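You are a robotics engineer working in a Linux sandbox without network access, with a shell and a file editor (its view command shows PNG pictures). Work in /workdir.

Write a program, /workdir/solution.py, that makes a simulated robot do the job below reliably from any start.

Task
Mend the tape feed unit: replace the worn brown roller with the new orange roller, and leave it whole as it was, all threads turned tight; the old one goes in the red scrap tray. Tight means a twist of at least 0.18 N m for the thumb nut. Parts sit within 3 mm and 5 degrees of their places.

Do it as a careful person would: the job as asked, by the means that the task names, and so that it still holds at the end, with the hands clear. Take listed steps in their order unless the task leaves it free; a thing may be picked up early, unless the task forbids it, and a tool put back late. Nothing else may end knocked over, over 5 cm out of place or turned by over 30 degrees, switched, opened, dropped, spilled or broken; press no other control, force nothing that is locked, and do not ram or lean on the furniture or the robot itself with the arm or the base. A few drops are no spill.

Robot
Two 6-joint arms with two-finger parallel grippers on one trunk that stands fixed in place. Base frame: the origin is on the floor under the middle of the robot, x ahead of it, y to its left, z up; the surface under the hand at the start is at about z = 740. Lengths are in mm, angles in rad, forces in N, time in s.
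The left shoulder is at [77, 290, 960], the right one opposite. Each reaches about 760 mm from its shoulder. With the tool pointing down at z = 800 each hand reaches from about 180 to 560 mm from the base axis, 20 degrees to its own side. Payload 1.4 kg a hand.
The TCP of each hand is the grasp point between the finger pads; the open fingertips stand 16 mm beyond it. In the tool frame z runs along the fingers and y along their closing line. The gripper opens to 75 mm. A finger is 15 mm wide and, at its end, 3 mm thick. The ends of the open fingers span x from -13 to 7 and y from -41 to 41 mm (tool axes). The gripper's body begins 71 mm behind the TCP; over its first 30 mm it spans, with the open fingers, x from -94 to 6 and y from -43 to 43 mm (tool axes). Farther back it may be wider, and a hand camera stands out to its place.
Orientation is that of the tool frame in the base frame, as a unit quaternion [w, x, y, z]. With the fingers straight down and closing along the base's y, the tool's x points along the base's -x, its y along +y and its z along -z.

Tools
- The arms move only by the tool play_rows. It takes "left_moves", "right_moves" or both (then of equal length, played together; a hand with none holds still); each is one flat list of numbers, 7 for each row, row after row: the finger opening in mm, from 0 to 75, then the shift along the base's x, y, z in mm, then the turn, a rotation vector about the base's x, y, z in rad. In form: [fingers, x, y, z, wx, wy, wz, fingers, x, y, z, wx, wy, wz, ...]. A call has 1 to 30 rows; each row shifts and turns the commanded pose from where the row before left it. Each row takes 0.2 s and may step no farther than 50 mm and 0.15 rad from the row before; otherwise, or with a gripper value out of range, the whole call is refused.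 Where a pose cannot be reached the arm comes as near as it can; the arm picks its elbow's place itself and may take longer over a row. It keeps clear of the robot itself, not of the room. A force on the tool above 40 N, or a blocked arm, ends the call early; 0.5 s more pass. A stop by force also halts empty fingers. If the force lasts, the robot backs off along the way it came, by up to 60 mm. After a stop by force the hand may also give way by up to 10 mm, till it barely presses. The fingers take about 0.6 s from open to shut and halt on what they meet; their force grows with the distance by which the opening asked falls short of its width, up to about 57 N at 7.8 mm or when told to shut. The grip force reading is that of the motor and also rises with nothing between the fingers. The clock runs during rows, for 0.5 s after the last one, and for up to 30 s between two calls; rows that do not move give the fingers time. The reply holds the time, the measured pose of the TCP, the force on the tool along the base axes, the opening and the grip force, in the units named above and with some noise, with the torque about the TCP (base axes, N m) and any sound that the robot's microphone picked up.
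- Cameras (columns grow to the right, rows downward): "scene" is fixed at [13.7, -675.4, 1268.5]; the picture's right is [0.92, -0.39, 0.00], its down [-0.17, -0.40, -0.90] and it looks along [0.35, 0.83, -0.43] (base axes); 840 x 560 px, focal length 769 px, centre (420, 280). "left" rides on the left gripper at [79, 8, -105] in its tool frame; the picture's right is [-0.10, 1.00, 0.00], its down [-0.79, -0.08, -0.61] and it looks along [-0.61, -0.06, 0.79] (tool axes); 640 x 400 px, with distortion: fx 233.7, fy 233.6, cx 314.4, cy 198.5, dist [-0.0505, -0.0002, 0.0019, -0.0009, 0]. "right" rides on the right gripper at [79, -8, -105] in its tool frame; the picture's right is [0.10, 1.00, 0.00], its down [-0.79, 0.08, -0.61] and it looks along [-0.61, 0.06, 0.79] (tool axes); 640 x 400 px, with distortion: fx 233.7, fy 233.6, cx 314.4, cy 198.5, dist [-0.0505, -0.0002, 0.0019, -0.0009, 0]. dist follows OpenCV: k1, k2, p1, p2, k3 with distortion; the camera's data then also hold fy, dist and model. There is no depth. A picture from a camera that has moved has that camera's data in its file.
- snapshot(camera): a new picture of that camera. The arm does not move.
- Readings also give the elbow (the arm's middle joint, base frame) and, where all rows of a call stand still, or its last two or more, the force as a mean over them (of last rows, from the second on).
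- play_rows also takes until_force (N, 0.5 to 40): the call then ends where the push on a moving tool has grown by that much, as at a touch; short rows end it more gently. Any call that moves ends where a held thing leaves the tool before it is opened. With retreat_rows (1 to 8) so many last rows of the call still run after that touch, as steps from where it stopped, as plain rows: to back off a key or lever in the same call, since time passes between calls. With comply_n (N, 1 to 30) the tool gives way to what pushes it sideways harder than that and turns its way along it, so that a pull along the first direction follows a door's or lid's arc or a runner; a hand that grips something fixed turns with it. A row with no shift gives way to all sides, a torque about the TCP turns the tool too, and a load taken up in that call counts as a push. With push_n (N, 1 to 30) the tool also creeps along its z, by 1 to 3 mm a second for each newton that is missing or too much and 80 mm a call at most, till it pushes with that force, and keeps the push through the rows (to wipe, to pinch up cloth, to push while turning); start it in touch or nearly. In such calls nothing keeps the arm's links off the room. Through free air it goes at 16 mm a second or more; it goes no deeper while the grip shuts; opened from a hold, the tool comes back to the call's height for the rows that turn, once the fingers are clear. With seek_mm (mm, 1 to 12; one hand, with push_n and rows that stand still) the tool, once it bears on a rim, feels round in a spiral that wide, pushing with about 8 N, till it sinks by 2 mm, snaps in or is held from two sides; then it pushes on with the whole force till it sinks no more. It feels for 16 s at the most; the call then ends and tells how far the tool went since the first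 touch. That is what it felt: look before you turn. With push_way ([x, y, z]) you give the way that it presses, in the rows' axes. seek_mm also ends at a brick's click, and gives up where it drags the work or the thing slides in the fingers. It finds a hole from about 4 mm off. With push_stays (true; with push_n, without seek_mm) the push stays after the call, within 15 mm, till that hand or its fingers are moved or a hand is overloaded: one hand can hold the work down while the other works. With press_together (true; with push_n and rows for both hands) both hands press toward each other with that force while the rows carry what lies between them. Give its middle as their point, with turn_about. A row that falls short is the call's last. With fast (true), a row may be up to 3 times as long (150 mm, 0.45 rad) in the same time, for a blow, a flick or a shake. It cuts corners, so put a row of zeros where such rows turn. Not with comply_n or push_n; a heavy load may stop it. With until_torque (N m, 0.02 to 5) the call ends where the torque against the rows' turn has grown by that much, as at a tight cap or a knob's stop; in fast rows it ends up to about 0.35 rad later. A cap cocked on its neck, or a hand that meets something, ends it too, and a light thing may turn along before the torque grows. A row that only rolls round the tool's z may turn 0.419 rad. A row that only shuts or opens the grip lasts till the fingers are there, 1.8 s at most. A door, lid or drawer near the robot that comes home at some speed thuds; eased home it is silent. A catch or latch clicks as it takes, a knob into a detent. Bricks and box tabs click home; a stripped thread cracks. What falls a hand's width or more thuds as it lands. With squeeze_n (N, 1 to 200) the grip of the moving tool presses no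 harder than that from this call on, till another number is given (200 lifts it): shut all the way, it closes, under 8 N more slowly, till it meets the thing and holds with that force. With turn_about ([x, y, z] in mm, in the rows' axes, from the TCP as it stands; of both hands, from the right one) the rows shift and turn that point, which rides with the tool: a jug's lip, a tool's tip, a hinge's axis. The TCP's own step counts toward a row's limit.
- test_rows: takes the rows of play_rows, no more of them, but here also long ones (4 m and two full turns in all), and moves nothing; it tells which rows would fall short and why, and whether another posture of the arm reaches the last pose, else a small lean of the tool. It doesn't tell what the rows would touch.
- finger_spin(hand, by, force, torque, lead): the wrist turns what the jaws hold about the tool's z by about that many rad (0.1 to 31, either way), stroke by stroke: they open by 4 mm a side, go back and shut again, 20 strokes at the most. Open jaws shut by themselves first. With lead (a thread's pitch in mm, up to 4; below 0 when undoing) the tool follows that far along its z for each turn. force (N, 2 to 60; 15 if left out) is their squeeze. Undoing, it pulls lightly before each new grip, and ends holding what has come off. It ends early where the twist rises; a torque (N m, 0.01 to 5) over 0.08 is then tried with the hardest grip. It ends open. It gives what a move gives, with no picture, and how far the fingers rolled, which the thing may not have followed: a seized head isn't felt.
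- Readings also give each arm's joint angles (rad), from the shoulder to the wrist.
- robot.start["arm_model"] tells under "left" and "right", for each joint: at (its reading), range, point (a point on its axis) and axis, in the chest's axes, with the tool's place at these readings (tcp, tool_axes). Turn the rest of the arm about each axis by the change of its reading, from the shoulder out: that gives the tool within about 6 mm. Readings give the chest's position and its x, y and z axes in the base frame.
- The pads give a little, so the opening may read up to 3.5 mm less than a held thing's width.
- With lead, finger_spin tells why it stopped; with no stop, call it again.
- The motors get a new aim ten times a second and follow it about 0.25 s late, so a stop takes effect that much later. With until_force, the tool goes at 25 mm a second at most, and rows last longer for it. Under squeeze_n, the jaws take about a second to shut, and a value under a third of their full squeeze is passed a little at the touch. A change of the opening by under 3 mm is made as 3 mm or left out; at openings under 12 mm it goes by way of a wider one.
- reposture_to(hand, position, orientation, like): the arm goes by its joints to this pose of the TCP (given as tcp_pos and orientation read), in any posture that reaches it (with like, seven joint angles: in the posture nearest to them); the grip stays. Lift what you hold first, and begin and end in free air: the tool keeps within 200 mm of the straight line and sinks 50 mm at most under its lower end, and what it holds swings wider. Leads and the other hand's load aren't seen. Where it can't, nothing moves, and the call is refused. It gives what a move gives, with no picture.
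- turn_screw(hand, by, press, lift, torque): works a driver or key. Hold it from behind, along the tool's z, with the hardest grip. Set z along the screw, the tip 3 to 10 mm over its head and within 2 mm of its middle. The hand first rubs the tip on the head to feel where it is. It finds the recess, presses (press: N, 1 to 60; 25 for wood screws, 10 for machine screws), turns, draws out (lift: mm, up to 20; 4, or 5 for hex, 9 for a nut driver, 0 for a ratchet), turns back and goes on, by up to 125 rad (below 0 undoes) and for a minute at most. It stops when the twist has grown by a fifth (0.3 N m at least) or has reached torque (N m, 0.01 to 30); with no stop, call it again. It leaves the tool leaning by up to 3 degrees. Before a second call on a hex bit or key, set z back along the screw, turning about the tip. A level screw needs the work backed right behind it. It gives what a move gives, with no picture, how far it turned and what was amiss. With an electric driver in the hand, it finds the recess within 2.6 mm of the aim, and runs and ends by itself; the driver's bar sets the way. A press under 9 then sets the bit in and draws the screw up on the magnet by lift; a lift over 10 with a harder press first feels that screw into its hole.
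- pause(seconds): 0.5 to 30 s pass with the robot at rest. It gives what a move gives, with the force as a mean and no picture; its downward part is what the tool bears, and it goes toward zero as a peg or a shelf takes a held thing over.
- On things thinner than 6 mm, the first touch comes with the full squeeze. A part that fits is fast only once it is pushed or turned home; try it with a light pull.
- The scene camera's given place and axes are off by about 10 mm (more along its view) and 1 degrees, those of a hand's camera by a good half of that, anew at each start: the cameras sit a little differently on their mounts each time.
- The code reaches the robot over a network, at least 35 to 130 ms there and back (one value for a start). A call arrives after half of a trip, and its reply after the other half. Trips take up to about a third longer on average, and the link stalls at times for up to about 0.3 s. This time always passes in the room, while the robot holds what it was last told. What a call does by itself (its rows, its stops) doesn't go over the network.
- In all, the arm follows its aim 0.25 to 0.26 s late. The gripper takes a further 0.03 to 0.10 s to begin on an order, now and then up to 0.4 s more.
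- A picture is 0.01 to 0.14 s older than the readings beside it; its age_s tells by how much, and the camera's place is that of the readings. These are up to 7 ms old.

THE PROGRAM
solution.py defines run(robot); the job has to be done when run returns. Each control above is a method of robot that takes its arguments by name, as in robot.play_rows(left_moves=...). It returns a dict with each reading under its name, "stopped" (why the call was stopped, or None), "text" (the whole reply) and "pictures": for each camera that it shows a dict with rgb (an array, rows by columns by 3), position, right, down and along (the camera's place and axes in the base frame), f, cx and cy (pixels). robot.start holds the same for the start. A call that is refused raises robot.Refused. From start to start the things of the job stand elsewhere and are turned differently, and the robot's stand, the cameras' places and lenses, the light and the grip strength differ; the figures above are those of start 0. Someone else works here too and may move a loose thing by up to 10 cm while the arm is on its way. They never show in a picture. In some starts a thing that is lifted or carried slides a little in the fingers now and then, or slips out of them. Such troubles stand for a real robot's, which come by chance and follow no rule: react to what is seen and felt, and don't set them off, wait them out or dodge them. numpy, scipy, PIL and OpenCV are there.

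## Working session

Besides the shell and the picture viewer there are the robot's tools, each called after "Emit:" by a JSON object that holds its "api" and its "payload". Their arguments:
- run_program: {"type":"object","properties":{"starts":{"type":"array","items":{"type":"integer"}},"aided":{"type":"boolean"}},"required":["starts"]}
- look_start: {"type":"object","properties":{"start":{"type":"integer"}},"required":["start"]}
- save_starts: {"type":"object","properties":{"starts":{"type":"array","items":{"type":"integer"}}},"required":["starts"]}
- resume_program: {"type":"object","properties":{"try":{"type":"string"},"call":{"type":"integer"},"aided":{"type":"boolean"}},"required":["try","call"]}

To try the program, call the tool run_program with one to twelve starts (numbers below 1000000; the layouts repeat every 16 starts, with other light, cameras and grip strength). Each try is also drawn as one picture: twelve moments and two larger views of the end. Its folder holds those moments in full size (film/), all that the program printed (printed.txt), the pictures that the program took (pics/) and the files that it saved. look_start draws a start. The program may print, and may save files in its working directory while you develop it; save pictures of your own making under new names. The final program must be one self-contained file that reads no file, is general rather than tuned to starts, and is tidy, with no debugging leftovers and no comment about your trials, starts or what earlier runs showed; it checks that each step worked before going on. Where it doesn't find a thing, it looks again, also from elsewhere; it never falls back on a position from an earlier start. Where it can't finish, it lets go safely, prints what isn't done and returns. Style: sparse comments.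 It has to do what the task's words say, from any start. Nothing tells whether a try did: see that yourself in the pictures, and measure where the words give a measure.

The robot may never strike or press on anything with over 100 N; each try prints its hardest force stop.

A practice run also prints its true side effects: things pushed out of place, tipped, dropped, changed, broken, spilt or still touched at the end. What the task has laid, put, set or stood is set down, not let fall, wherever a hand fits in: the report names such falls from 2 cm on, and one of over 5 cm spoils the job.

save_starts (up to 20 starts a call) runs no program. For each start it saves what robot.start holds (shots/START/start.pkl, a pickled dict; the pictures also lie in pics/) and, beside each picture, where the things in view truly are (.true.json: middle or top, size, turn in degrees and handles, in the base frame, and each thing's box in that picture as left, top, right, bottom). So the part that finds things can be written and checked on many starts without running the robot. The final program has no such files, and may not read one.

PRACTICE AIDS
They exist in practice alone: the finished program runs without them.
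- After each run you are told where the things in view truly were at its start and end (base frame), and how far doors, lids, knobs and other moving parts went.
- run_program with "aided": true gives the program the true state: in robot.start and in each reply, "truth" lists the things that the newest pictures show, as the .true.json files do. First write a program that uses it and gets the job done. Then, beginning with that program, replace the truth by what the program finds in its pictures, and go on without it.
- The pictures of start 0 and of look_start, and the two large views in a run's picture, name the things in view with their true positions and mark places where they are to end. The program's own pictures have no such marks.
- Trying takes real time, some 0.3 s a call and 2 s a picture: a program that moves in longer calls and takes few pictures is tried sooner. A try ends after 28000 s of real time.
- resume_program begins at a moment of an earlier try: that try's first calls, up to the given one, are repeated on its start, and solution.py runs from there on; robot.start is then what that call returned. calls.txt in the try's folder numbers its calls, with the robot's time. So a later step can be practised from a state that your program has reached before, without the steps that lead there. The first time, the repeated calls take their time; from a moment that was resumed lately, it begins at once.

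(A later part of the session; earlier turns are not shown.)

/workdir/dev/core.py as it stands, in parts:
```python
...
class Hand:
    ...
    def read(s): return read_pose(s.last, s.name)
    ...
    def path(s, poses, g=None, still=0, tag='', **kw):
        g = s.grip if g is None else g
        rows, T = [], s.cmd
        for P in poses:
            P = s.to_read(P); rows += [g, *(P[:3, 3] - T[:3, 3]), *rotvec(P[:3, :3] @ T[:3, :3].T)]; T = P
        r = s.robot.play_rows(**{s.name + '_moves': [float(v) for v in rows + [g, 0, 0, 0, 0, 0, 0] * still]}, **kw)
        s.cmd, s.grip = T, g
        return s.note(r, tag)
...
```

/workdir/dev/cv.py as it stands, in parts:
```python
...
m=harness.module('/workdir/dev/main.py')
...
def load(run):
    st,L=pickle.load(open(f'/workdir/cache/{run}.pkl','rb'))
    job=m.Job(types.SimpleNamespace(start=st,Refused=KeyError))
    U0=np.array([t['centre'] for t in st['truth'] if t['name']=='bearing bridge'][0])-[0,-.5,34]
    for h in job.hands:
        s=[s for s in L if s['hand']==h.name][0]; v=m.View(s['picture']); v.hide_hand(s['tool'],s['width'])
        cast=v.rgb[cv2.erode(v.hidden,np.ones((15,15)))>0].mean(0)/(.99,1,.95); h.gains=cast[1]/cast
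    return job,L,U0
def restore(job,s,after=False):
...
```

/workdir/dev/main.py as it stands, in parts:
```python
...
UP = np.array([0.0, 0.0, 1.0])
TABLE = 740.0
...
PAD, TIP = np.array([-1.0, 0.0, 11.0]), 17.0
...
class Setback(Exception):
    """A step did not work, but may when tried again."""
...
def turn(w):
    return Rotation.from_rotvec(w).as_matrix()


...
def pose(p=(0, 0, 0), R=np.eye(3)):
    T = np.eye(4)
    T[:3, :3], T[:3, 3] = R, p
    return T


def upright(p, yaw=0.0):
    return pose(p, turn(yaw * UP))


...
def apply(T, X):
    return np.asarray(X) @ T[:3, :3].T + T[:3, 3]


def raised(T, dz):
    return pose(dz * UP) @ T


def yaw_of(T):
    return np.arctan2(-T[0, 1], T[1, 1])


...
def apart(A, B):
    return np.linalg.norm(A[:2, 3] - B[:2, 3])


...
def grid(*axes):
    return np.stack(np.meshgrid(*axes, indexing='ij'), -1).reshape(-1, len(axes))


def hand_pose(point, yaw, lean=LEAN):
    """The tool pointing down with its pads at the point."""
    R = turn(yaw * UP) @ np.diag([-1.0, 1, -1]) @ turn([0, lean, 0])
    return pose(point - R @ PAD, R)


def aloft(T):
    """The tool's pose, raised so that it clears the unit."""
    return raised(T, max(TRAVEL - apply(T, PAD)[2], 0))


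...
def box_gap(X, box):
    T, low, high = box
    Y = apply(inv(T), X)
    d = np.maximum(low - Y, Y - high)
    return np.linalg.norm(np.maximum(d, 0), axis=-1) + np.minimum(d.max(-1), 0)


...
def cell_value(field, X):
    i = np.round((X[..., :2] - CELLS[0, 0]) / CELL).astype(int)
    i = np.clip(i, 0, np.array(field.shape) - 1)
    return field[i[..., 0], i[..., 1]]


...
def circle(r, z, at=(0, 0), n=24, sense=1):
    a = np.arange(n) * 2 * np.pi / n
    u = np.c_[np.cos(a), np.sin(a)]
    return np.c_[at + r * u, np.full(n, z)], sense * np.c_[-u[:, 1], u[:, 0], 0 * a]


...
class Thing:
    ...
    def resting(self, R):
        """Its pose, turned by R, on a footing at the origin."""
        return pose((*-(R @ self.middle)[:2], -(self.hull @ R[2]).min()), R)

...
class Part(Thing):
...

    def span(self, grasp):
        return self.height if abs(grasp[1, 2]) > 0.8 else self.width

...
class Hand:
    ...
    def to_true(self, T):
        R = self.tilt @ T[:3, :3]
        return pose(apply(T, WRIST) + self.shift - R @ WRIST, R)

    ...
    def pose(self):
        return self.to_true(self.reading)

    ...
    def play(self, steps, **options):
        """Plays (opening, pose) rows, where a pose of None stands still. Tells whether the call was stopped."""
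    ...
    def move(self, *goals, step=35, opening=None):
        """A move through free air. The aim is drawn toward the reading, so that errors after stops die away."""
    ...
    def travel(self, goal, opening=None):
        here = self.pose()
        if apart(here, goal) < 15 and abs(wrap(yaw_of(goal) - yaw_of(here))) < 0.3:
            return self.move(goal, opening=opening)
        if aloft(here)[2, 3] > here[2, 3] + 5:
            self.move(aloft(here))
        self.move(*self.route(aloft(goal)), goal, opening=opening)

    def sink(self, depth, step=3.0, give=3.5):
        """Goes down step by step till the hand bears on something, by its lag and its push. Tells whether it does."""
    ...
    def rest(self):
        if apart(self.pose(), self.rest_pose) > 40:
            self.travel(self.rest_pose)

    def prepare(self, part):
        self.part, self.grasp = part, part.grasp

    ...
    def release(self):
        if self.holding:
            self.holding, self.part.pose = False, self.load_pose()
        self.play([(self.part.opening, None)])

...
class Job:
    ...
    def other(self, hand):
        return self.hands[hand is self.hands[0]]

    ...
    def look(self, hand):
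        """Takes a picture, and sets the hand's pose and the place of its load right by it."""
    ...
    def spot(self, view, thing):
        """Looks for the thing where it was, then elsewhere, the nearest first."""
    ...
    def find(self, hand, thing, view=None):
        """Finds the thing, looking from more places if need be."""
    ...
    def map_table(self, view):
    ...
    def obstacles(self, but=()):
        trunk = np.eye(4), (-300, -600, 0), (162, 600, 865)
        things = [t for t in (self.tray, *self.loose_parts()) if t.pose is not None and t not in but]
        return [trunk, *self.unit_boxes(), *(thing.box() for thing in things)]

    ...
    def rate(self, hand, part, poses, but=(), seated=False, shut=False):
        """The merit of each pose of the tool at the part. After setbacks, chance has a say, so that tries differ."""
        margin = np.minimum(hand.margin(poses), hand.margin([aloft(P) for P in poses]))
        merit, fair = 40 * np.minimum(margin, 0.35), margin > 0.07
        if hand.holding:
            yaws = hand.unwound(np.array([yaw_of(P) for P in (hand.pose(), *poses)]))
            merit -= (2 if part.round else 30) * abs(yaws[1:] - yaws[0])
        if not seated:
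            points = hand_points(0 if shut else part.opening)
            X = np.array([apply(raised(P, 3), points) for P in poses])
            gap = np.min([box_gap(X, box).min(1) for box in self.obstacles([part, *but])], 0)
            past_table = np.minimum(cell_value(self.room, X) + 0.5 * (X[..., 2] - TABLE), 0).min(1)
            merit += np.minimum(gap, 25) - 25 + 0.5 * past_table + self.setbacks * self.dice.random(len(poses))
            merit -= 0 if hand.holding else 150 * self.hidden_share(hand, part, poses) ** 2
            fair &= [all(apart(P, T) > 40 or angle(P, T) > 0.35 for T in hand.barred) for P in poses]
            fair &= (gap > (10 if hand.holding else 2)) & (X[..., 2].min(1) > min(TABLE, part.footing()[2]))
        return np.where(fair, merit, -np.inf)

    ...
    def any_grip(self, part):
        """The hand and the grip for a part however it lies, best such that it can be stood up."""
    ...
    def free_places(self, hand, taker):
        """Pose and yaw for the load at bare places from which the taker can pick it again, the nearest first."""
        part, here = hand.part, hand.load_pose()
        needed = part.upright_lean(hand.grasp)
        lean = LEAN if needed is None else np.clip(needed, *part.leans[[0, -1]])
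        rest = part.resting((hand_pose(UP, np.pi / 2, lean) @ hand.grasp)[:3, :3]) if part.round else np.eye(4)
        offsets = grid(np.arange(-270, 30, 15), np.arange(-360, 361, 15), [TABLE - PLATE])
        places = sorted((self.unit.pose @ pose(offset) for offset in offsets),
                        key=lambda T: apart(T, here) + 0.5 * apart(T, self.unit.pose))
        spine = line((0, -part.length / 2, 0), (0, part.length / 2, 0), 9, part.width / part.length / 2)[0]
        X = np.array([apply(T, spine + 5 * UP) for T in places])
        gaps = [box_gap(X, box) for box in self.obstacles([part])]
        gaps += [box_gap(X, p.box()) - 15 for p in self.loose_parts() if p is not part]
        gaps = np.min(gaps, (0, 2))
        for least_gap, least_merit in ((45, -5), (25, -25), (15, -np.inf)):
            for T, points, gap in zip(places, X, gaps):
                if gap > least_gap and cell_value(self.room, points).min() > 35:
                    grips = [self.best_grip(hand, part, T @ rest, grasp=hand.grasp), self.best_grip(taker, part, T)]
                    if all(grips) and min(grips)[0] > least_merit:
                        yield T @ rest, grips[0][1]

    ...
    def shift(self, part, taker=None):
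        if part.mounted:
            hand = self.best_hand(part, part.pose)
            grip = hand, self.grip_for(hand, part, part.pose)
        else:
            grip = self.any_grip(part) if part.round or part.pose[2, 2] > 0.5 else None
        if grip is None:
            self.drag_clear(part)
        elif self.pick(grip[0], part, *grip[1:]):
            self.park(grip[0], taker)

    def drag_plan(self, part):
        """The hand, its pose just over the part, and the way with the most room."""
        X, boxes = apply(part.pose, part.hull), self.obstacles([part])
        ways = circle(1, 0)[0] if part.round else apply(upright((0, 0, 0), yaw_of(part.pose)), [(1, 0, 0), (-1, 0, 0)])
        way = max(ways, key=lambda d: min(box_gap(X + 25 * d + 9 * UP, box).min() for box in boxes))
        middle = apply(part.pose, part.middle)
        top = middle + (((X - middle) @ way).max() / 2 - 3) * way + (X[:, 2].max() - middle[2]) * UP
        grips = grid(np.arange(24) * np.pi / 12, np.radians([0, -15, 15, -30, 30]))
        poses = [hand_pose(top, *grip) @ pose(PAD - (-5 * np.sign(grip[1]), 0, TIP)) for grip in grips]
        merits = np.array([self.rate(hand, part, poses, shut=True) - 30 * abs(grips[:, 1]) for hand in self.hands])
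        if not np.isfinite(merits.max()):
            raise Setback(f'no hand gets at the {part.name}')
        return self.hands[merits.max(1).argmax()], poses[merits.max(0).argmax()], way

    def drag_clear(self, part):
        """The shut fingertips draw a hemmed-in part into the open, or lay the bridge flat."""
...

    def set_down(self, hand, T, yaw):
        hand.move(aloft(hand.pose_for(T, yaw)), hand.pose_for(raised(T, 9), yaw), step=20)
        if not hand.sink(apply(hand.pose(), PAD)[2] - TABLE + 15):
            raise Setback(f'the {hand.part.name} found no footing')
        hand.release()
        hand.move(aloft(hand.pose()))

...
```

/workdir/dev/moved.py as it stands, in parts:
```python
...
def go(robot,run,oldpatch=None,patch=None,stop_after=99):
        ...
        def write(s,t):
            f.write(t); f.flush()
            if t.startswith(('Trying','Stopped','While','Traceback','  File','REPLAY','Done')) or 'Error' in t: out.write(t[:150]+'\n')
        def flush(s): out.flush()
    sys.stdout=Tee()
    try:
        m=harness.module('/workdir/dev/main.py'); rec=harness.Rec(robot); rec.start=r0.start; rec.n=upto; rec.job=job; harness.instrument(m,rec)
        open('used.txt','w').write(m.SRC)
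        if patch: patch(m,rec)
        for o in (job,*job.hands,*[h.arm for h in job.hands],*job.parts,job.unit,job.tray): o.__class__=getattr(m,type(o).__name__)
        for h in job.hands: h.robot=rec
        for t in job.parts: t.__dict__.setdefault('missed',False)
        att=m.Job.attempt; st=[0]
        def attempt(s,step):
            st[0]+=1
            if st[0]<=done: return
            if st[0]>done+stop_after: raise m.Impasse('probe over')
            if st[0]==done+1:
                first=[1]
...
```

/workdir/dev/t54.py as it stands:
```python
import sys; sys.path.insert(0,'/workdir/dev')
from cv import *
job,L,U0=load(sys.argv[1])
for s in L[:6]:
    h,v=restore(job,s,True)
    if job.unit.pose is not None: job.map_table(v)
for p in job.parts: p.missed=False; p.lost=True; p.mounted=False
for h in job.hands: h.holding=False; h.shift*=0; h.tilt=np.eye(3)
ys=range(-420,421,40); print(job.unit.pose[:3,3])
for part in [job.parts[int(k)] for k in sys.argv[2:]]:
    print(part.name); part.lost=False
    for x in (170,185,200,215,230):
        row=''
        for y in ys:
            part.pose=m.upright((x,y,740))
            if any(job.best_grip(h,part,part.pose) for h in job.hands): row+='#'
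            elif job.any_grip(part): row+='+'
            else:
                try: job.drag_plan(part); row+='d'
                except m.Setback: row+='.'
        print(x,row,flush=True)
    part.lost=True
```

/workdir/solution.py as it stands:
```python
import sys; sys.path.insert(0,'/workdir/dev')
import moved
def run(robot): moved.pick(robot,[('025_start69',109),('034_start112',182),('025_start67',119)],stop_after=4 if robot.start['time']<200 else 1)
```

Emit:
{"api": "resume_program", "payload": {"try": "034_start112", "call": 182, "aided": true}}

```text
start 112: the program ran to its end; ended at 669 s after 383 calls; force stops 0; side effects: none; picture: runs/035_start112/film.png
truly, at the start (base frame, mm): blue pinch roller middle [367.0, -53.0, 794.0], turned -90.0 degrees; orange roller middle [273.0, 4.0, 751.0], turned 21.0 degrees; bearing bridge middle [367.0, -37.0, 814.0], turned -90.0 degrees; thumb nut middle [367.0, 25.0, 826.0], turned -90.0 degrees; thumb nut middle [367.0, -99.0, 826.0], turned -90.0 degrees; worn brown roller middle [367.0, -20.0, 791.0], turned -90.0 degrees; red scrap tray inside top [417.0, 263.0, 744.0], turned -87.0 degrees; red scrap tray middle [417.0, 263.0, 757.0], turned -87.0 degrees; leaflet middle [566.0, -109.0, 873.0], turned -94.0 degrees
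truly, at the end (base frame, mm): blue pinch roller middle [367.0, -53.0, 794.0], turned -90.0 degrees; orange roller middle [367.0, -20.0, 791.0], turned 20.0 degrees; bearing bridge middle [367.0, -37.0, 814.0], turned -90.0 degrees; thumb nut middle [306.0, 99.0, 748.0], turned -65.0 degrees; thumb nut middle [265.0, -85.0, 748.0], turned 61.0 degrees; worn brown roller middle [418.0, 265.0, 755.0], turned -91.0 degrees; red scrap tray inside top [417.0, 263.0, 744.0], turned -87.0 degrees; red scrap tray middle [417.0, 263.0, 757.0], turned -87.0 degrees; leaflet middle [566.0, -109.0, 873.0], turned -94.0 degrees
case 034_start112 182
Done: find the unit, the new roller and the tray.
Done: take the first thumb nut off.
Done: take the second thumb nut off.
Done: take the bridge off.
Done: tell which roller is the worn one.
Done: put the worn roller in the scrap tray.
Done: put the orange roller on.
Trying again: resumed.
Trying again: the bridge cannot be picked.
Done: put the bridge back.
Stopped, because probe over. Not done: screw the first thumb nut tight; screw the second thumb nut tight.
```

Emit:
{"api": "resume_program", "payload": {"try": "025_start67", "call": 119, "aided": true}}

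```text
start 67: the program ran to its end; ended at 235 s after 3 calls; force stops 0; side effects: feed worn was dropped, not set down; picture: runs/036_start67/film.png
truly, at the start (base frame, mm): blue pinch roller middle [367.0, -103.0, 794.0], turned -90.0 degrees; orange roller middle [237.0, -138.0, 751.0], turned 128.0 degrees; bearing bridge middle [367.0, -87.0, 814.0], turned -90.0 degrees; thumb nut middle [367.0, -25.0, 826.0], turned -90.0 degrees; thumb nut middle [367.0, -149.0, 826.0], turned -90.0 degrees; worn brown roller middle [367.0, -70.0, 791.0], turned -90.0 degrees; red scrap tray inside top [417.0, 213.0, 744.0], turned -87.0 degrees; red scrap tray middle [417.0, 213.0, 757.0], turned -87.0 degrees; leaflet middle [648.0, -213.0, 873.0], turned -97.0 degrees
truly, at the end (base frame, mm): blue pinch roller middle [367.0, -103.0, 794.0], turned -90.0 degrees; orange roller middle [237.0, -138.0, 751.0], turned 128.0 degrees; bearing bridge middle [308.0, 107.0, 744.0], turned -90.0 degrees; thumb nut middle [264.0, -42.0, 748.0], turned -107.0 degrees; thumb nut middle [282.0, -235.0, 748.0], turned -47.0 degrees; worn brown roller middle [403.0, 124.0, 751.0], turned -90.0 degrees; red scrap tray inside top [417.0, 213.0, 744.0], turned -87.0 degrees; red scrap tray middle [417.0, 213.0, 757.0], turned -87.0 degrees; leaflet middle [648.0, -213.0, 873.0], turned -97.0 degrees
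case 025_start67 119
Done: find the unit, the new roller and the tray.
Done: take the first thumb nut off.
Done: take the second thumb nut off.
Done: take the bridge off.
Done: tell which roller is the worn one.
Trying again: resumed.
Traceback (most recent call last):

  File "/workdir/dev/moved.py", line 40, in go
    job.run()
    ~~~~~~~^^

  File "main.py", line 1582, in run
    self.attempt(steps[0][1])
    ~~~~~~~~~~~~^^^^^^^^^^^^^

  File "/workdir/dev/moved.py", line 37, in attempt
    return att(s,again)

  File "main.py", line 1548, in attempt
    self.recover()
    ~~~~~~~~~~~~^^

  File "main.py", line 1541, in recover
    self.find(self.nearest_hand(part), part)
    ~~~~~~~~~^^^^^^^^^^^^^^^^^^^^^^^^^^^^^^^

  File "main.py", line 1034, in find
    if self.spot(self.look(hand) if view is None else view, thing):
                 ~~~~~~~~~^^^^^^

  File "/workdir/dev/harness.py", line 69, in l2
    FITS.clear(); v=look(s,h); rec.view=v; rec.job=s
                    ~~~~^^^^^

  File "main.py", line 818, in look
    view = View(picture, hand.gains)
                         ^^^^^^^^^^

AttributeError: 'Hand' object has no attribute 'gains'
```

```bash
cd /workdir; sed -i "s/        for h in job.hands: h.robot=rec/        for h in job.hands: h.robot=rec; h.__dict__.setdefault('gains',np.ones(3))/" dev/moved.py; grep -E "spot|Try" runs/035_start112/details.txt | sed -E 's/brid [0-9.()\/]+ //g' | cut -c1-100 | awk 'NR%3==0 || /Try/' | head -24; sed -n 9,50p runs/035_start112/details.txt | cut -c1-125
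```

```text
Trying again: resumed.
     spot bridge True [16] [-170.6  128.4  -43.1] err [-5.6  2.9 -3.1] tilt 0/0
     spot bridge True [16] [-174.1  126.4  -39.4] err [-6.1  4.9  0.6] tilt 0/0
     spot bridge True [16] [-174.5  126.9  -39. ] err [-6.5  4.4  1. ] tilt 0/0
     spot bridge True [16] [-174.9  127.5  -38.9] err [-6.9  5.   1.1] tilt 0/0
     spot bridge True [16] [-174.6  124.8  -43.6] err [-6.6  2.3 -3.6] tilt 0/0
     spot bridge True [16] [-174.6  123.2  -39.5] err [-5.6  3.7  0.5] tilt 0/0
     spot bridge True [16] [-175.3  121.6  -43.5] err [-6.3  2.1 -3.5] tilt 0/0
     spot bridge True [16] [-174.   119.7  -39.5] err [-6.   3.2  0.5] tilt 0/0
     spot bridge True [16] [-175.   120.7  -39.1] err [-6.   4.2  0.9] tilt 0/0
Trying again: the bridge cannot be picked.
     spot bridge True [7] [-173.7  121.   -40.4] err [-6.7  3.5 -0.4] tilt 0/0
     spot bridge True [7] [-175.6  121.5  -39.5] err [-7.6  3.   0.5] tilt 0/0
     spot bridge True [7] [-176.   121.8  -39.6] err [-8.   3.3  0.4] tilt 0/0
     spot bridge True [16] [-169.1  116.7  -43.4] err [-6.1  2.2 -3.4] tilt 0/0
     spot bridge True [7] [-171.3  117.4  -39.1] err [-8.3  2.9  0.9] tilt 0/0
     spot bridge True [16] [-150.4  123.3  -39.3] err [-5.4  3.8  0.7] tilt 0/0
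     spot bridge True [16] [-135.6  211.3  -32.3] err [-9.6  6.8  7.7] tilt 0/0
#182 284.6 l release<recover pad [212.4 127.6 863.1] yaw -90 F [ 0.1 -0.3 -1. ] tq 0.04 g 40.7  
#183 285.4 l move<recover pad [212.3 127.6 863.4] yaw -90 F [ 0.2  0.4 -2.7] tq -0.01 g 40.7  
#184 287.0 l move<travel pad [212.9 127.2 864.6] yaw -90 F [0.4 0.1 0.2] tq 0.03 g 11.3  
#185 look drag_clear<shift<fetch  sighted False shift [-7.2  8.6 -1.6] [0.3 0.3 1. ]
     spot bridge True [10] brid 1.00(0.96)/0.85 brid 1.00(0.88)/0.84 brid 1.00(0.88)/0.84 [-165.6  127.1  -42.5] err [-0.   1
#186 292.5 l move<travel pad [200.4  96.1 864.2] yaw 45 F [ 2.2 -1.9 -0.2] tq -0.04 g 0.0  
#187 look drag_clear<shift<fetch  sighted False shift [-7.2  8.6 -1.6] [0.3 0.3 1. ]
     spot bridge True [16] brid 1.00(0.96)/1.00 brid 1.00(0.96)/0.96 brid 1.00(0.96)/0.96 [-170.6  128.4  -43.1] err [-5.6  2
#188 295.0 l move<drag_clear pad [194.7  97.1 778.7] yaw 45 F [-0.2  0.7  2.9] tq -0.04 g 0.0  
#189 look drag_clear<shift<fetch  sighted False shift [-7.2  8.6 -1.6] [0.3 0.3 1. ]
     spot bridge True [16] brid 1.00(0.96)/0.89 brid 1.00(0.96)/0.94 brid 1.00(0.96)/0.89 [-171.1  126.   -44. ] err [-6.1  0
#190 296.2 l move<drag_clear pad [194.7  94.7 761. ] yaw 45 F [0.  0.5 2.1] tq -0.02 g 0.0  
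#191 297.0 l sink<drag_clear pad [195.   95.  758.2] yaw 45 F [-0.9  0.7  1.9] tq 0.02 g 0.0  
#192 297.7 l sink<drag_clear pad [194.8  95.3 755.6] yaw 45 F [0.  1.  2.4] tq -0.05 g 0.0  
#193 298.5 l sink<drag_clear pad [194.8  95.2 752.5] yaw 45 F [0.  0.4 3.1] tq -0.02 g 0.0  
#194 299.2 l sink<drag_clear pad [193.5  93.5 752.1] yaw 45 F [-1.4  2.   4. ] tq 0.02 g 0.0  
#195 300.0 l sink<drag_clear pad [192.1  91.8 751.7] yaw 45 F [-2.2  1.1  7.3] tq 0.01 g 0.0  
#196 300.7 l sink<drag_clear pad [194.   92.7 752.9] yaw 45 F [ 1.  -0.7 -3.4] tq 0.02 g 0.0  
#197 301.5 l drag_clear<shift pad [199.   92.3 752.3] yaw 45 F [-2.9  0.3  2.7] tq 0.04 g 0.0  
#198 302.2 l drag_clear<shift pad [204.7  92.2 752.6] yaw 45 F [-1.9 -0.3  1.9] tq 0.03 g 0.0  
#199 303.0 l drag_clear<shift pad [209.6  91.4 752.6] yaw 45 F [-3.6 -0.8  1.3] tq 0.08 g 0.0  
#200 303.7 l drag_clear<shift pad [214.3  91.8 752.7] yaw 45 F [-3.  -0.5  1.7] tq 0.03 g 0.0  
#201 304.5 l drag_clear<shift pad [220.   91.6 752.6] yaw 45 F [-3.2 -0.3  2.9] tq 0.04 g 0.0  
#202 306.6 l move<drag_clear pad [219.3  92.2 863.6] yaw 45 F [ 0.9 -0.3 -2.8] tq 0.02 g 0.0  
#203 307.6 l release<drag_clear pad [219.   91.4 864.4] yaw 45 F [-1.1  1.  -0.9] tq 0.0 g 41.2  
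#204 look find<drag_clear<shift  sighted False shift [-7.2  8.6 -1.6] [0.3 0.3 1. ]
     spot bridge True [16] brid 1.00(0.96)/0.90 brid 1.00(0.96)/0.88 brid 1.00(0.93)/0.88 [-174.3  124.6  -43.1] err [-6.3  3
#205 310.9 l move<travel pad [299.5 378.3 969.4] yaw 0 F [-0.5 -0.4 -2.1] tq 0.03 g 41.2  
#206 314.7 r move<travel pad [192.5  92.2 864.9] yaw -29 F [-1.5 -0.9 -0.5] tq 0.03 g 0.0  
#207 look drag_clear<shift<fetch  sighted False shift [ 0.4 -1.1 -2.6] [-2.4  2.4 -1.9]
     spot bridge True [16] brid 1.00(0.96)/1.00 brid 1.00(0.96)/0.96 brid 1.00(0.95)/0.96 [-174.1  126.4  -39.4] err [-6.1  4
#208 317.3 r move<drag_clear pad [193.6  93.2 781.3] yaw -30 F [1.9 2.  0. ] tq 0.05 g 0.0  
#209 look drag_clear<shift<fetch  sighted False shift [ 0.4 -1.1 -2.6] [-2.4  2.4 -1.9]
     spot bridge True [16] brid 1.00(0.96)/1.00 brid 1.00(0.96)/0.96 brid 1.00(0.96)/0.96 [-173.6  126.6  -39.8] err [-5.6  5
#210 318.6 r move<drag_clear pad [193.1  94.5 763.8] yaw -30 F [-0.1 -0.4  2. ] tq 0.03 g 0.0  
#211 319.3 r sink<drag_clear pad [191.7  94.1 761.4] yaw -30 F [-3.7 -4.3  3.3] tq -0.05 g 0.0  
#212 320.1 r sink<drag_clear pad [190.6  94.5 760. ] yaw -30 F [-3.1 -3.7  4.5] tq -0.08 g 0.0  
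#213 320.8 r sink<drag_clear pad [191.   94.5 756.8] yaw -30 F [-3.7 -3.8  4.2] tq 0.03 g 0.0  
#214 321.6 r sink<drag_clear pad [190.2  94.7 756.3] yaw -30 F [ 0.  -1.1  6.2] tq 0.03 g 0.0  
#215 322.3 r sink<drag_clear pad [189.8  95.  757.1] yaw -30 F [-3.2 -3.2  2.2] tq 0.0 g 0.0  
#216 323.1 r drag_clear<shift pad [191.6  93.9 757.7] yaw -30 F [-8.6 -3.3  4.3] tq -0.15 g 0.0  
#217 323.8 r drag_clear<shift pad [191.7  93.3 759.6] yaw -30 F [-10.5  -3.2   4.4] tq -0.19 g 0.0  
```

```bash
cd /workdir/dev; python - <<'EOF'
s=open('main.py').read()
def rep(a,b):
    global s
    assert s.count(a)==1,(s.count(a),a)
    s=s.replace(a,b)
old=s[s.index("    def drag_plan(self, part):"):s.index("    def set_down(self, hand, T, yaw):")]
new='''    def plan_nudge(self, part):
        """The hand, its pose with the fingertips beside the part, and the stroke that gains the most room."""
        X, boxes, footing = apply(part.pose, part.hull), self.obstacles([part]), part.footing()
        ways = circle(1, 0, n=12 if part.round else 2 if part.on_edge() else 4)[0] @ turn(-yaw_of(part.pose) * UP)
        length = 32 if footing[2] < TABLE + 20 else 12
        grips = grid(np.arange(24) * np.pi / 12, np.radians([0, -15, 15, -30, 30, 45]))

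        def gaps(shift):
            return np.min([box_gap(X + shift + 3 * UP, box) for box in boxes] + [cell_value(self.room, X + shift)], 0)

        for way in sorted(ways, key=lambda way: -np.minimum(gaps(length * way), 60).mean()):
            if gaps(length * way).min() < min(gaps(0).min(), 0) - 3:
                continue
            tip, stroke = footing + (((X - footing) @ way).min() - 14) * way + 2 * UP, (14 + length) * way
            starts = [hand_pose(tip, yaw, lean) @ pose(PAD - (-5 * np.sign(lean), 0, TIP)) for yaw, lean in grips]
            merits = np.array([self.rate(hand, part, starts, shut=True) - 30 * abs(grips[:, 1])
                               + self.rate(hand, part, [pose(stroke) @ P for P in starts], [part], shut=True)
                               for hand in self.hands])
            if np.isfinite(merits.max()):
                return self.hands[merits.max(1).argmax()], starts[merits.max(0).argmax()], stroke
        raise Setback(f'no hand gets at the {part.name}')

    def nudge(self, part):
        """The shut fingertips push a hemmed-in part into the open, or lay the bridge flat."""
        hand, start, stroke = self.plan_nudge(part)
        at = part.footing()
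        self.other(hand).rest()
        hand.prepare(part)
        hand.travel(aloft(start), 0)
        for height in (35, 8):
            self.spot(self.look(hand), part)
            if np.linalg.norm(part.footing() - at) > 20:
                return
            hand.move(pose(part.footing() - at + height * UP) @ start, step=12)
        hand.sink(18)
        start = raised(hand.to_true(hand.aim), 17 if part.on_edge() else 2)
        hand.play([(0, T) for T in hand.way([start, pose(stroke) @ start], 5)], until_force=18)
        hand.move(pose(-0.15 * stroke + 10 * UP) @ hand.pose(), aloft(hand.pose()), step=15)
        hand.release()
        self.find(hand, part)

'''
rep(old,new)
rep("""            grip = self.any_grip(part) if part.round or part.pose[2, 2] > 0.5 else None
        if grip is None:
            self.drag_clear(part)""","""            grip = None if part.on_edge() else self.any_grip(part)
        if grip is None:
            self.nudge(part)""")
rep("""    def span(self, grasp):
""","""    def on_edge(self):
        return not self.round and self.pose[2, 2] < 0.5

    def span(self, grasp):
""")
rep("for box in self.obstacles([part, *but])], 0)\n            past","for box in self.obstacles(but if shut else [part, *but])], 0)\n            past")
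rep("""                        key=lambda T: apart(T, here) + 0.5 * apart(T, self.unit.pose))""",
"""                        key=lambda T: apart(T, here) + 0.5 * apart(T, self.unit.pose) + 2 * max(cramped - T[0, 3], 0))""")
rep("""        offsets = grid(np.arange(-270, 30, 15)""","""        cramped = 0 if part.round else 290
        offsets = grid(np.arange(-270, 30, 15)""")
open('main.py','w').write(s)
EOF
sed -i 's/job.drag_plan(part)/job.plan_nudge(part)/' t54.py
cat > t55.py <<'EOF'
"""coverage round the unit"""
import sys,time; sys.path.insert(0,'/workdir/dev')
from cv import *
job,L,U0=load(sys.argv[1])
for s in L[:6]:
    h,v=restore(job,s,True)
    if job.unit.pose is not None: job.map_table(v)
for p in job.parts: p.missed=False; p.lost=True; p.mounted=False
for h in job.hands: h.holding=False; h.shift*=0; h.tilt=np.eye(3)
U=job.unit.pose; b=job.bridge
def show(part,T,name):
    part.pose,part.lost=T,False; t=time.time()
    if not part.on_edge() and job.any_grip(part): r='grip'
    else:
        try: h,P,st=job.plan_nudge(part); r=f'nudge {h.name} {st.round()} yaw {np.degrees(m.yaw_of(P)):.0f} lean {np.degrees(np.arccos(-P[2,2])):.0f}'
        except m.Setback: r='NONE'
    print(name,r,f'{time.time()-t:.1f}s',flush=True); part.lost=True
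for x,y,yaw in [(-58,0,0),(-58,20,0),(-58,-40,0),(-62,0,.08),(58,0,0),(0,122,1.57),(0,-122,1.57),(-175,120,0),(-165,120,0),(-185,0,0),(-160,-50,.5)]:
    show(b,U@m.upright((x,y,-40),yaw),f'bridge {x} {y} {yaw}')
for x,y,yaw in [(-75,120,-.7),(-50,0,0),(-160,0,0)]: show(b,U@m.upright((x,y,-40),yaw)@b.resting(m.turn([0,np.pi/2,0])),f'edge {x} {y}')
for p,r in((job.nuts[0],12.6),(job.new,15.8)):
    for x,y in[(-44-r,0),(44+r,0),(12+r,85+r),(-12-r,-85-r),(-195,0)]: show(p,U@m.upright((x,y,-40)),f'{p.name} {x} {y}')
    for x,y in[(0,38),(25,20),(-20,62)]: show(p,U@m.upright((x,y,0)),f'{p.name} on plate {x} {y}')
EOF
timeout 560 python t55.py 025_start80
```

```text
bridge -58 0 0 NONE 0.8s
bridge -58 20 0 NONE 0.9s
bridge -58 -40 0 nudge right [ 0. 46.  0.] yaw -60 lean 15 0.9s
bridge -62 0 0.08 nudge right [  4. -46.   0.] yaw 90 lean 0 0.9s
bridge 58 0 0 nudge right [ 0. 46.  0.] yaw -0 lean 0 0.4s
bridge 0 122 1.57 grip 0.2s
bridge 0 -122 1.57 grip 0.1s
bridge -175 120 0 nudge left [ -0. -46.   0.] yaw -0 lean 30 0.6s
bridge -165 120 0 nudge left [ -0. -46.   0.] yaw -0 lean 30 0.6s
bridge -185 0 0 nudge left [ -0. -46.   0.] yaw 15 lean 30 0.6s
bridge -160 -50 0.5 grip 0.2s
edge -75 120 nudge left [-35.  30.   0.] yaw -105 lean 0 0.3s
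edge -50 0 NONE 0.2s
edge -160 0 NONE 0.5s
thumb nut -56.6 0 NONE 1.9s
thumb nut 56.6 0 NONE 1.8s
thumb nut 24.6 97.6 NONE 1.9s
thumb nut -24.6 -97.6 grip 0.1s
thumb nut -195 0 NONE 1.9s
thumb nut on plate 0 38 grip 0.1s
thumb nut on plate 25 20 grip 0.1s
thumb nut on plate -20 62 grip 0.1s
orange roller -59.8 0 nudge right [ -0. -46.   0.] yaw 120 lean 30 1.9s
orange roller 59.8 0 grip 0.1s
orange roller 27.8 100.8 NONE 1.9s
orange roller -27.8 -100.8 NONE 1.9s
orange roller -195 0 NONE 1.9s
orange roller on plate 0 38 grip 0.1s
orange roller on plate 25 20 grip 0.1s
orange roller on plate -20 62 grip 0.1s
```

```bash
cd /workdir/runs; ls -d *start47*; for d in *start47*; do cat $d/solution.py | head -40; cut -c1-220 $d/printed.txt | head -40; done
```

```text
020_start47
021_start47
import sys; sys.path.insert(0,'/workdir/dev')
import harness
def run(robot): harness.go(robot)
Trying again: the left hand fell short.
Trying again: the left hand fell short.
Trying again: the left hand fell short.
Trying again: the left hand fell short.
Trying again: the left hand fell short.
Trying again: the left hand fell short.
Trying again: the left hand fell short.
Trying again: the left hand fell short.
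Stopped, because too many setbacks. Not done: put the orange roller on; put the bridge back; screw the first thumb nut tight; screw the second thumb n
import sys
sys.path.insert(0,'/workdir/dev')
import harness, numpy as np, re
def run(robot):
    m=harness.module('/workdir/dev/main.py'); f=open('details.txt','w')
    h=m.Hand(robot,'left'); r=m.Hand(robot,'right'); r.rest(); h.play([(46,None)]*3)
    first=True
    for y in (0,130,260):
      for yaw,lean in ((-135,-15),(-90,-15),(-45,-15),(0,-15),(45,-15),(0,15),(0,-45),(-90,15)):
        A=m.hand_pose(np.array([290,y,865.]),np.radians(yaw),np.radians(lean))
        if h.margin([A])[0]<.05: continue
        h.travel(A); h.aim=h.reading; row=[]
        for x in (170,190,210,230,250):
            B=m.hand_pose(np.array([x,y,865.]),np.radians(yaw),np.radians(lean))
            rows=[46,*(B[:3,3]-A[:3,3]),0,0,0]+[46,0,0,-10,0,0,0]*12
            t=robot.test_rows(left_moves=[float(v) for v in rows])
            if first: print(t.keys(),t['text'][:600]); first=False
            g=re.search(r'row (\d+): ([^;]*)',t['text'])
            row.append('ok' if not g else f"{865-10*(int(g[1])-1)}{'B' if 'body' in g[2] else 'j'}")
        print(y,yaw,lean,row,file=f,flush=True)
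dict_keys(['stopped', 'text', 'left hand would fall short', 'pictures']) left hand would fall short: row 1, 2, 3, 4, 5, 6, 7, 8, 9, 10, 11, 12, 13 (row 1: the arm would meet the robot's body; short by 7.0 mm and 0.0 rad;
```

View /workdir/runs/026_start111/film/11_549s.png

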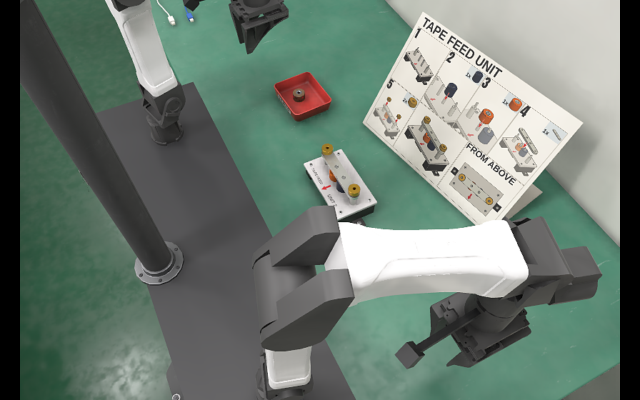

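```bash
cd /workdir/runs; cat 021_start47/details.txt
```

```text
0 -135 -15 ['865B', '845B', '805B', '785B', 'ok']
0 -90 -15 ['865B', '865B', '795B', 'ok', 'ok']
0 -45 -15 ['865B', '845B', '795B', '765B', '755B']
0 0 -15 ['855B', '785B', '765B', '765B', '765B']
0 45 -15 ['865B', '845B', '805B', '765B', '765B']
0 0 15 ['855B', 'ok', 'ok', 'ok', 'ok']
0 0 -45 ['855B', '835B', '835B', '835B', '835B']
0 -90 15 ['865B', '845B', '785B', 'ok', 'ok']
130 -135 -15 ['865B', '845B', '805B', '785B', 'ok']
130 -90 -15 ['865B', '855B', '795B', 'ok', 'ok']
130 -45 -15 ['865B', '835B', '795B', '765B', '755B']
130 0 -15 ['855B', '785B', '765B', '765B', '765B']
130 45 -15 ['865B', '845B', '795B', '765B', '765B']
130 0 15 ['855B', 'ok', 'ok', 'ok', 'ok']
130 0 -45 ['855B', '835B', '835B', '835B', '835B']
130 -90 15 ['865B', '845B', '785B', 'ok', 'ok']
260 -90 -15 ['865B', '855B', '795B', 'ok', 'ok']
260 -45 -15 ['865B', '865B', '795B', '765B', '755B']
260 0 -15 ['865B', '865B', '865B', '865B', '865B']
260 45 -15 ['865B', '845B', '795B', '765B', '765B']
260 0 15 ['865B', 'ok', 'ok', 'ok', 'ok']
260 0 -45 ['865B', '865B', '865B', '865B', '865B']
260 -90 15 ['865B', '845B', '805B', 'ok', 'ok']
```

```bash
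cd /workdir; ls; ls dev; wc -l dev/main.py; cat solution.py; diff dev/main_034.py dev/main.py
```

```text
cache
dev
pics
runs
shots
solution.py
start0
view
S3.pkl
S3b.pkl
__pycache__
ba_fing.py
ba_unit.py
ba_unit2.py
cache.py
cache2.py
core.py
cv.py
drops.py
errm.py
exp.py
fing.pkl
harness.py
kin.py
kin2.py
lib.py
main.py
main_018.py
main_019.py
main_020b.py
main_023b.py
main_025.py
main_026.py
main_034.py
mont.py
moved.py
new.py
pm.py
probe_loose.py
raw.py
shapes.py
show.py
t1.py
t10.py
t11.py
t12.py
t13.py
t14.py
t2.py
t20.py
t21.py
t22.py
t23.py
t24.py
t25.py
t26.py
t27.py
t3.py
t30.py
t31.py
t32.py
t33.py
t34.py
t35.py
t36.py
t37.py
t38.py
t39.py
t4.py
t40.py
t41.py
t42.py
t43.py
t44.py
t45.py
t46.py
t47.py
t48.py
t49.py
t5.py
t50.py
t51.py
t52.py
t53.py
t54.py
t55.py
t6.py
t7.py
t8.py
t9.py
trk.py
vis0.py
vis1.py
wrapper.py
1598 dev/main.py
import sys; sys.path.insert(0,'/workdir/dev')
import moved
def run(robot): moved.pick(robot,[('025_start69',109),('034_start112',182),('025_start67',119)],stop_after=4 if robot.start['time']<200 else 1)
21c21
< PAD = np.array([-1.0, 0.0, 11.0])
---
> PAD, TIP = np.array([-1.0, 0.0, 11.0]), 17.0
296a297,299
>     def on_edge(self):
>         return not self.round and self.pose[2, 2] < 0.5
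> 
747c750
<         self.play([(self.opening, T) for T in self.way([goal], 5)], until_force=force)
---
>         self.play([(self.opening, T) for T in self.way([goal], 3.5)], until_force=force)
1110c1113
<             gap = np.min([box_gap(X, box).min(1) for box in self.obstacles([part, *but])], 0)
---
>             gap = np.min([box_gap(X, box).min(1) for box in self.obstacles(but if shut else [part, *but])], 0)
1124a1128,1129
>         if not (part.round or seated or hand.holding):  # the bridge is to go back the same way round
>             merit -= 25 * np.isinf(self.rate(hand, part, [part.seat @ inv(T) @ P for P in poses], seated=True))
1147a1153
>         cramped = 0 if part.round else 290
1150c1156
<                         key=lambda T: apart(T, here) + 0.5 * apart(T, self.unit.pose))
---
>                         key=lambda T: apart(T, here) + 0.5 * apart(T, self.unit.pose) + 2 * max(cramped - T[0, 3], 0))
1267c1273
<             grip = self.any_grip(part) if part.round or part.pose[2, 2] > 0.5 else None
---
>             grip = None if part.on_edge() else self.any_grip(part)
1269c1275
<             self.drag_clear(part)
---
>             self.nudge(part)
1273,1284c1279,1304
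<     def drag_clear(self, part):
<         """The shut fingertips draw a hemmed-in part into the open, or lay the bridge flat."""
<         X, boxes = apply(part.pose, part.hull), self.obstacles([part])
<         ways = circle(1, 0)[0] if part.round else apply(upright((0, 0, 0), yaw_of(part.pose)), [(1, 0, 0), (-1, 0, 0)])
<         way = max(ways, key=lambda d: min(box_gap(X + 25 * d + 9 * UP, box).min() for box in boxes))
<         middle = apply(part.pose, part.middle)
<         top = middle + (((X - middle) @ way).max() / 2 - 3) * way + (X[:, 2].max() - middle[2] + 6) * UP
<         poses = [hand_pose(top, yaw, 0) for yaw in np.arange(24) * np.pi / 12]
<         merits = np.array([self.rate(hand, part, poses, shut=True) for hand in self.hands])
<         if not np.isfinite(merits.max()):
<             raise Setback(f'no hand gets at the {part.name}')
<         hand, goal = self.hands[merits.max(1).argmax()], poses[merits.max(0).argmax()]
---
>     def plan_nudge(self, part):
>         """The hand, its pose with the fingertips beside the part, and the stroke that gains the most room."""
>         X, boxes, footing = apply(part.pose, part.hull), self.obstacles([part]), part.footing()
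>         ways = circle(1, 0, n=12 if part.round else 2 if part.on_edge() else 4)[0] @ turn(-yaw_of(part.pose) * UP)
>         length = 32 if footing[2] < TABLE + 20 else 12
>         grips = grid(np.arange(24) * np.pi / 12, np.radians([0, -15, 15, -30, 30, 45]))
> 
>         def gaps(shift):
>             return np.min([box_gap(X + shift + 3 * UP, box) for box in boxes] + [cell_value(self.room, X + shift)], 0)
> 
>         for way in sorted(ways, key=lambda way: -np.minimum(gaps(length * way), 60).mean()):
>             if gaps(length * way).min() < min(gaps(0).min(), 0) - 3:
>                 continue
>             tip, stroke = footing + (((X - footing) @ way).min() - 14) * way + 2 * UP, (14 + length) * way
>             starts = [hand_pose(tip, yaw, lean) @ pose(PAD - (-5 * np.sign(lean), 0, TIP)) for yaw, lean in grips]
>             merits = np.array([self.rate(hand, part, starts, shut=True) - 30 * abs(grips[:, 1])
>                                + self.rate(hand, part, [pose(stroke) @ P for P in starts], [part], shut=True)
>                                for hand in self.hands])
>             if np.isfinite(merits.max()):
>                 return self.hands[merits.max(1).argmax()], starts[merits.max(0).argmax()], stroke
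>         raise Setback(f'no hand gets at the {part.name}')
> 
>     def nudge(self, part):
>         """The shut fingertips push a hemmed-in part into the open, or lay the bridge flat."""
>         hand, start, stroke = self.plan_nudge(part)
>         at = part.footing()
1287,1288c1307,1308
<         hand.travel(aloft(goal), 0)
<         for height in (25, 8):
---
>         hand.travel(aloft(start), 0)
>         for height in (35, 8):
1290,1291c1310
<             moved = apply(part.pose, part.middle) - middle
<             if np.linalg.norm(moved) > 20:
---
>             if np.linalg.norm(part.footing() - at) > 20:
1293c1312
<             hand.move(pose(moved + height * UP) @ goal, step=12)
---
>             hand.move(pose(part.footing() - at + height * UP) @ start, step=12)
1295,1300c1314,1316
<         start, push, pressed = hand.pose(), hand.push, hand.to_true(hand.aim)
<         for d in range(5, 55, 5):
<             pressed = raised(pressed, np.clip(hand.push - push - 5, -4, 8) / 4)
<             if hand.play([(0, pose(d * way) @ pressed)]) or apart(hand.pose(), start) > (25 if top[2] < PLATE else 9):
<                 break
<         hand.move(aloft(hand.pose()), step=15)
---
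>         start = raised(hand.to_true(hand.aim), 17 if part.on_edge() else 2)
>         hand.play([(0, T) for T in hand.way([start, pose(stroke) @ start], 5)], until_force=18)
>         hand.move(pose(-0.15 * stroke + 10 * UP) @ hand.pose(), aloft(hand.pose()), step=15)
```

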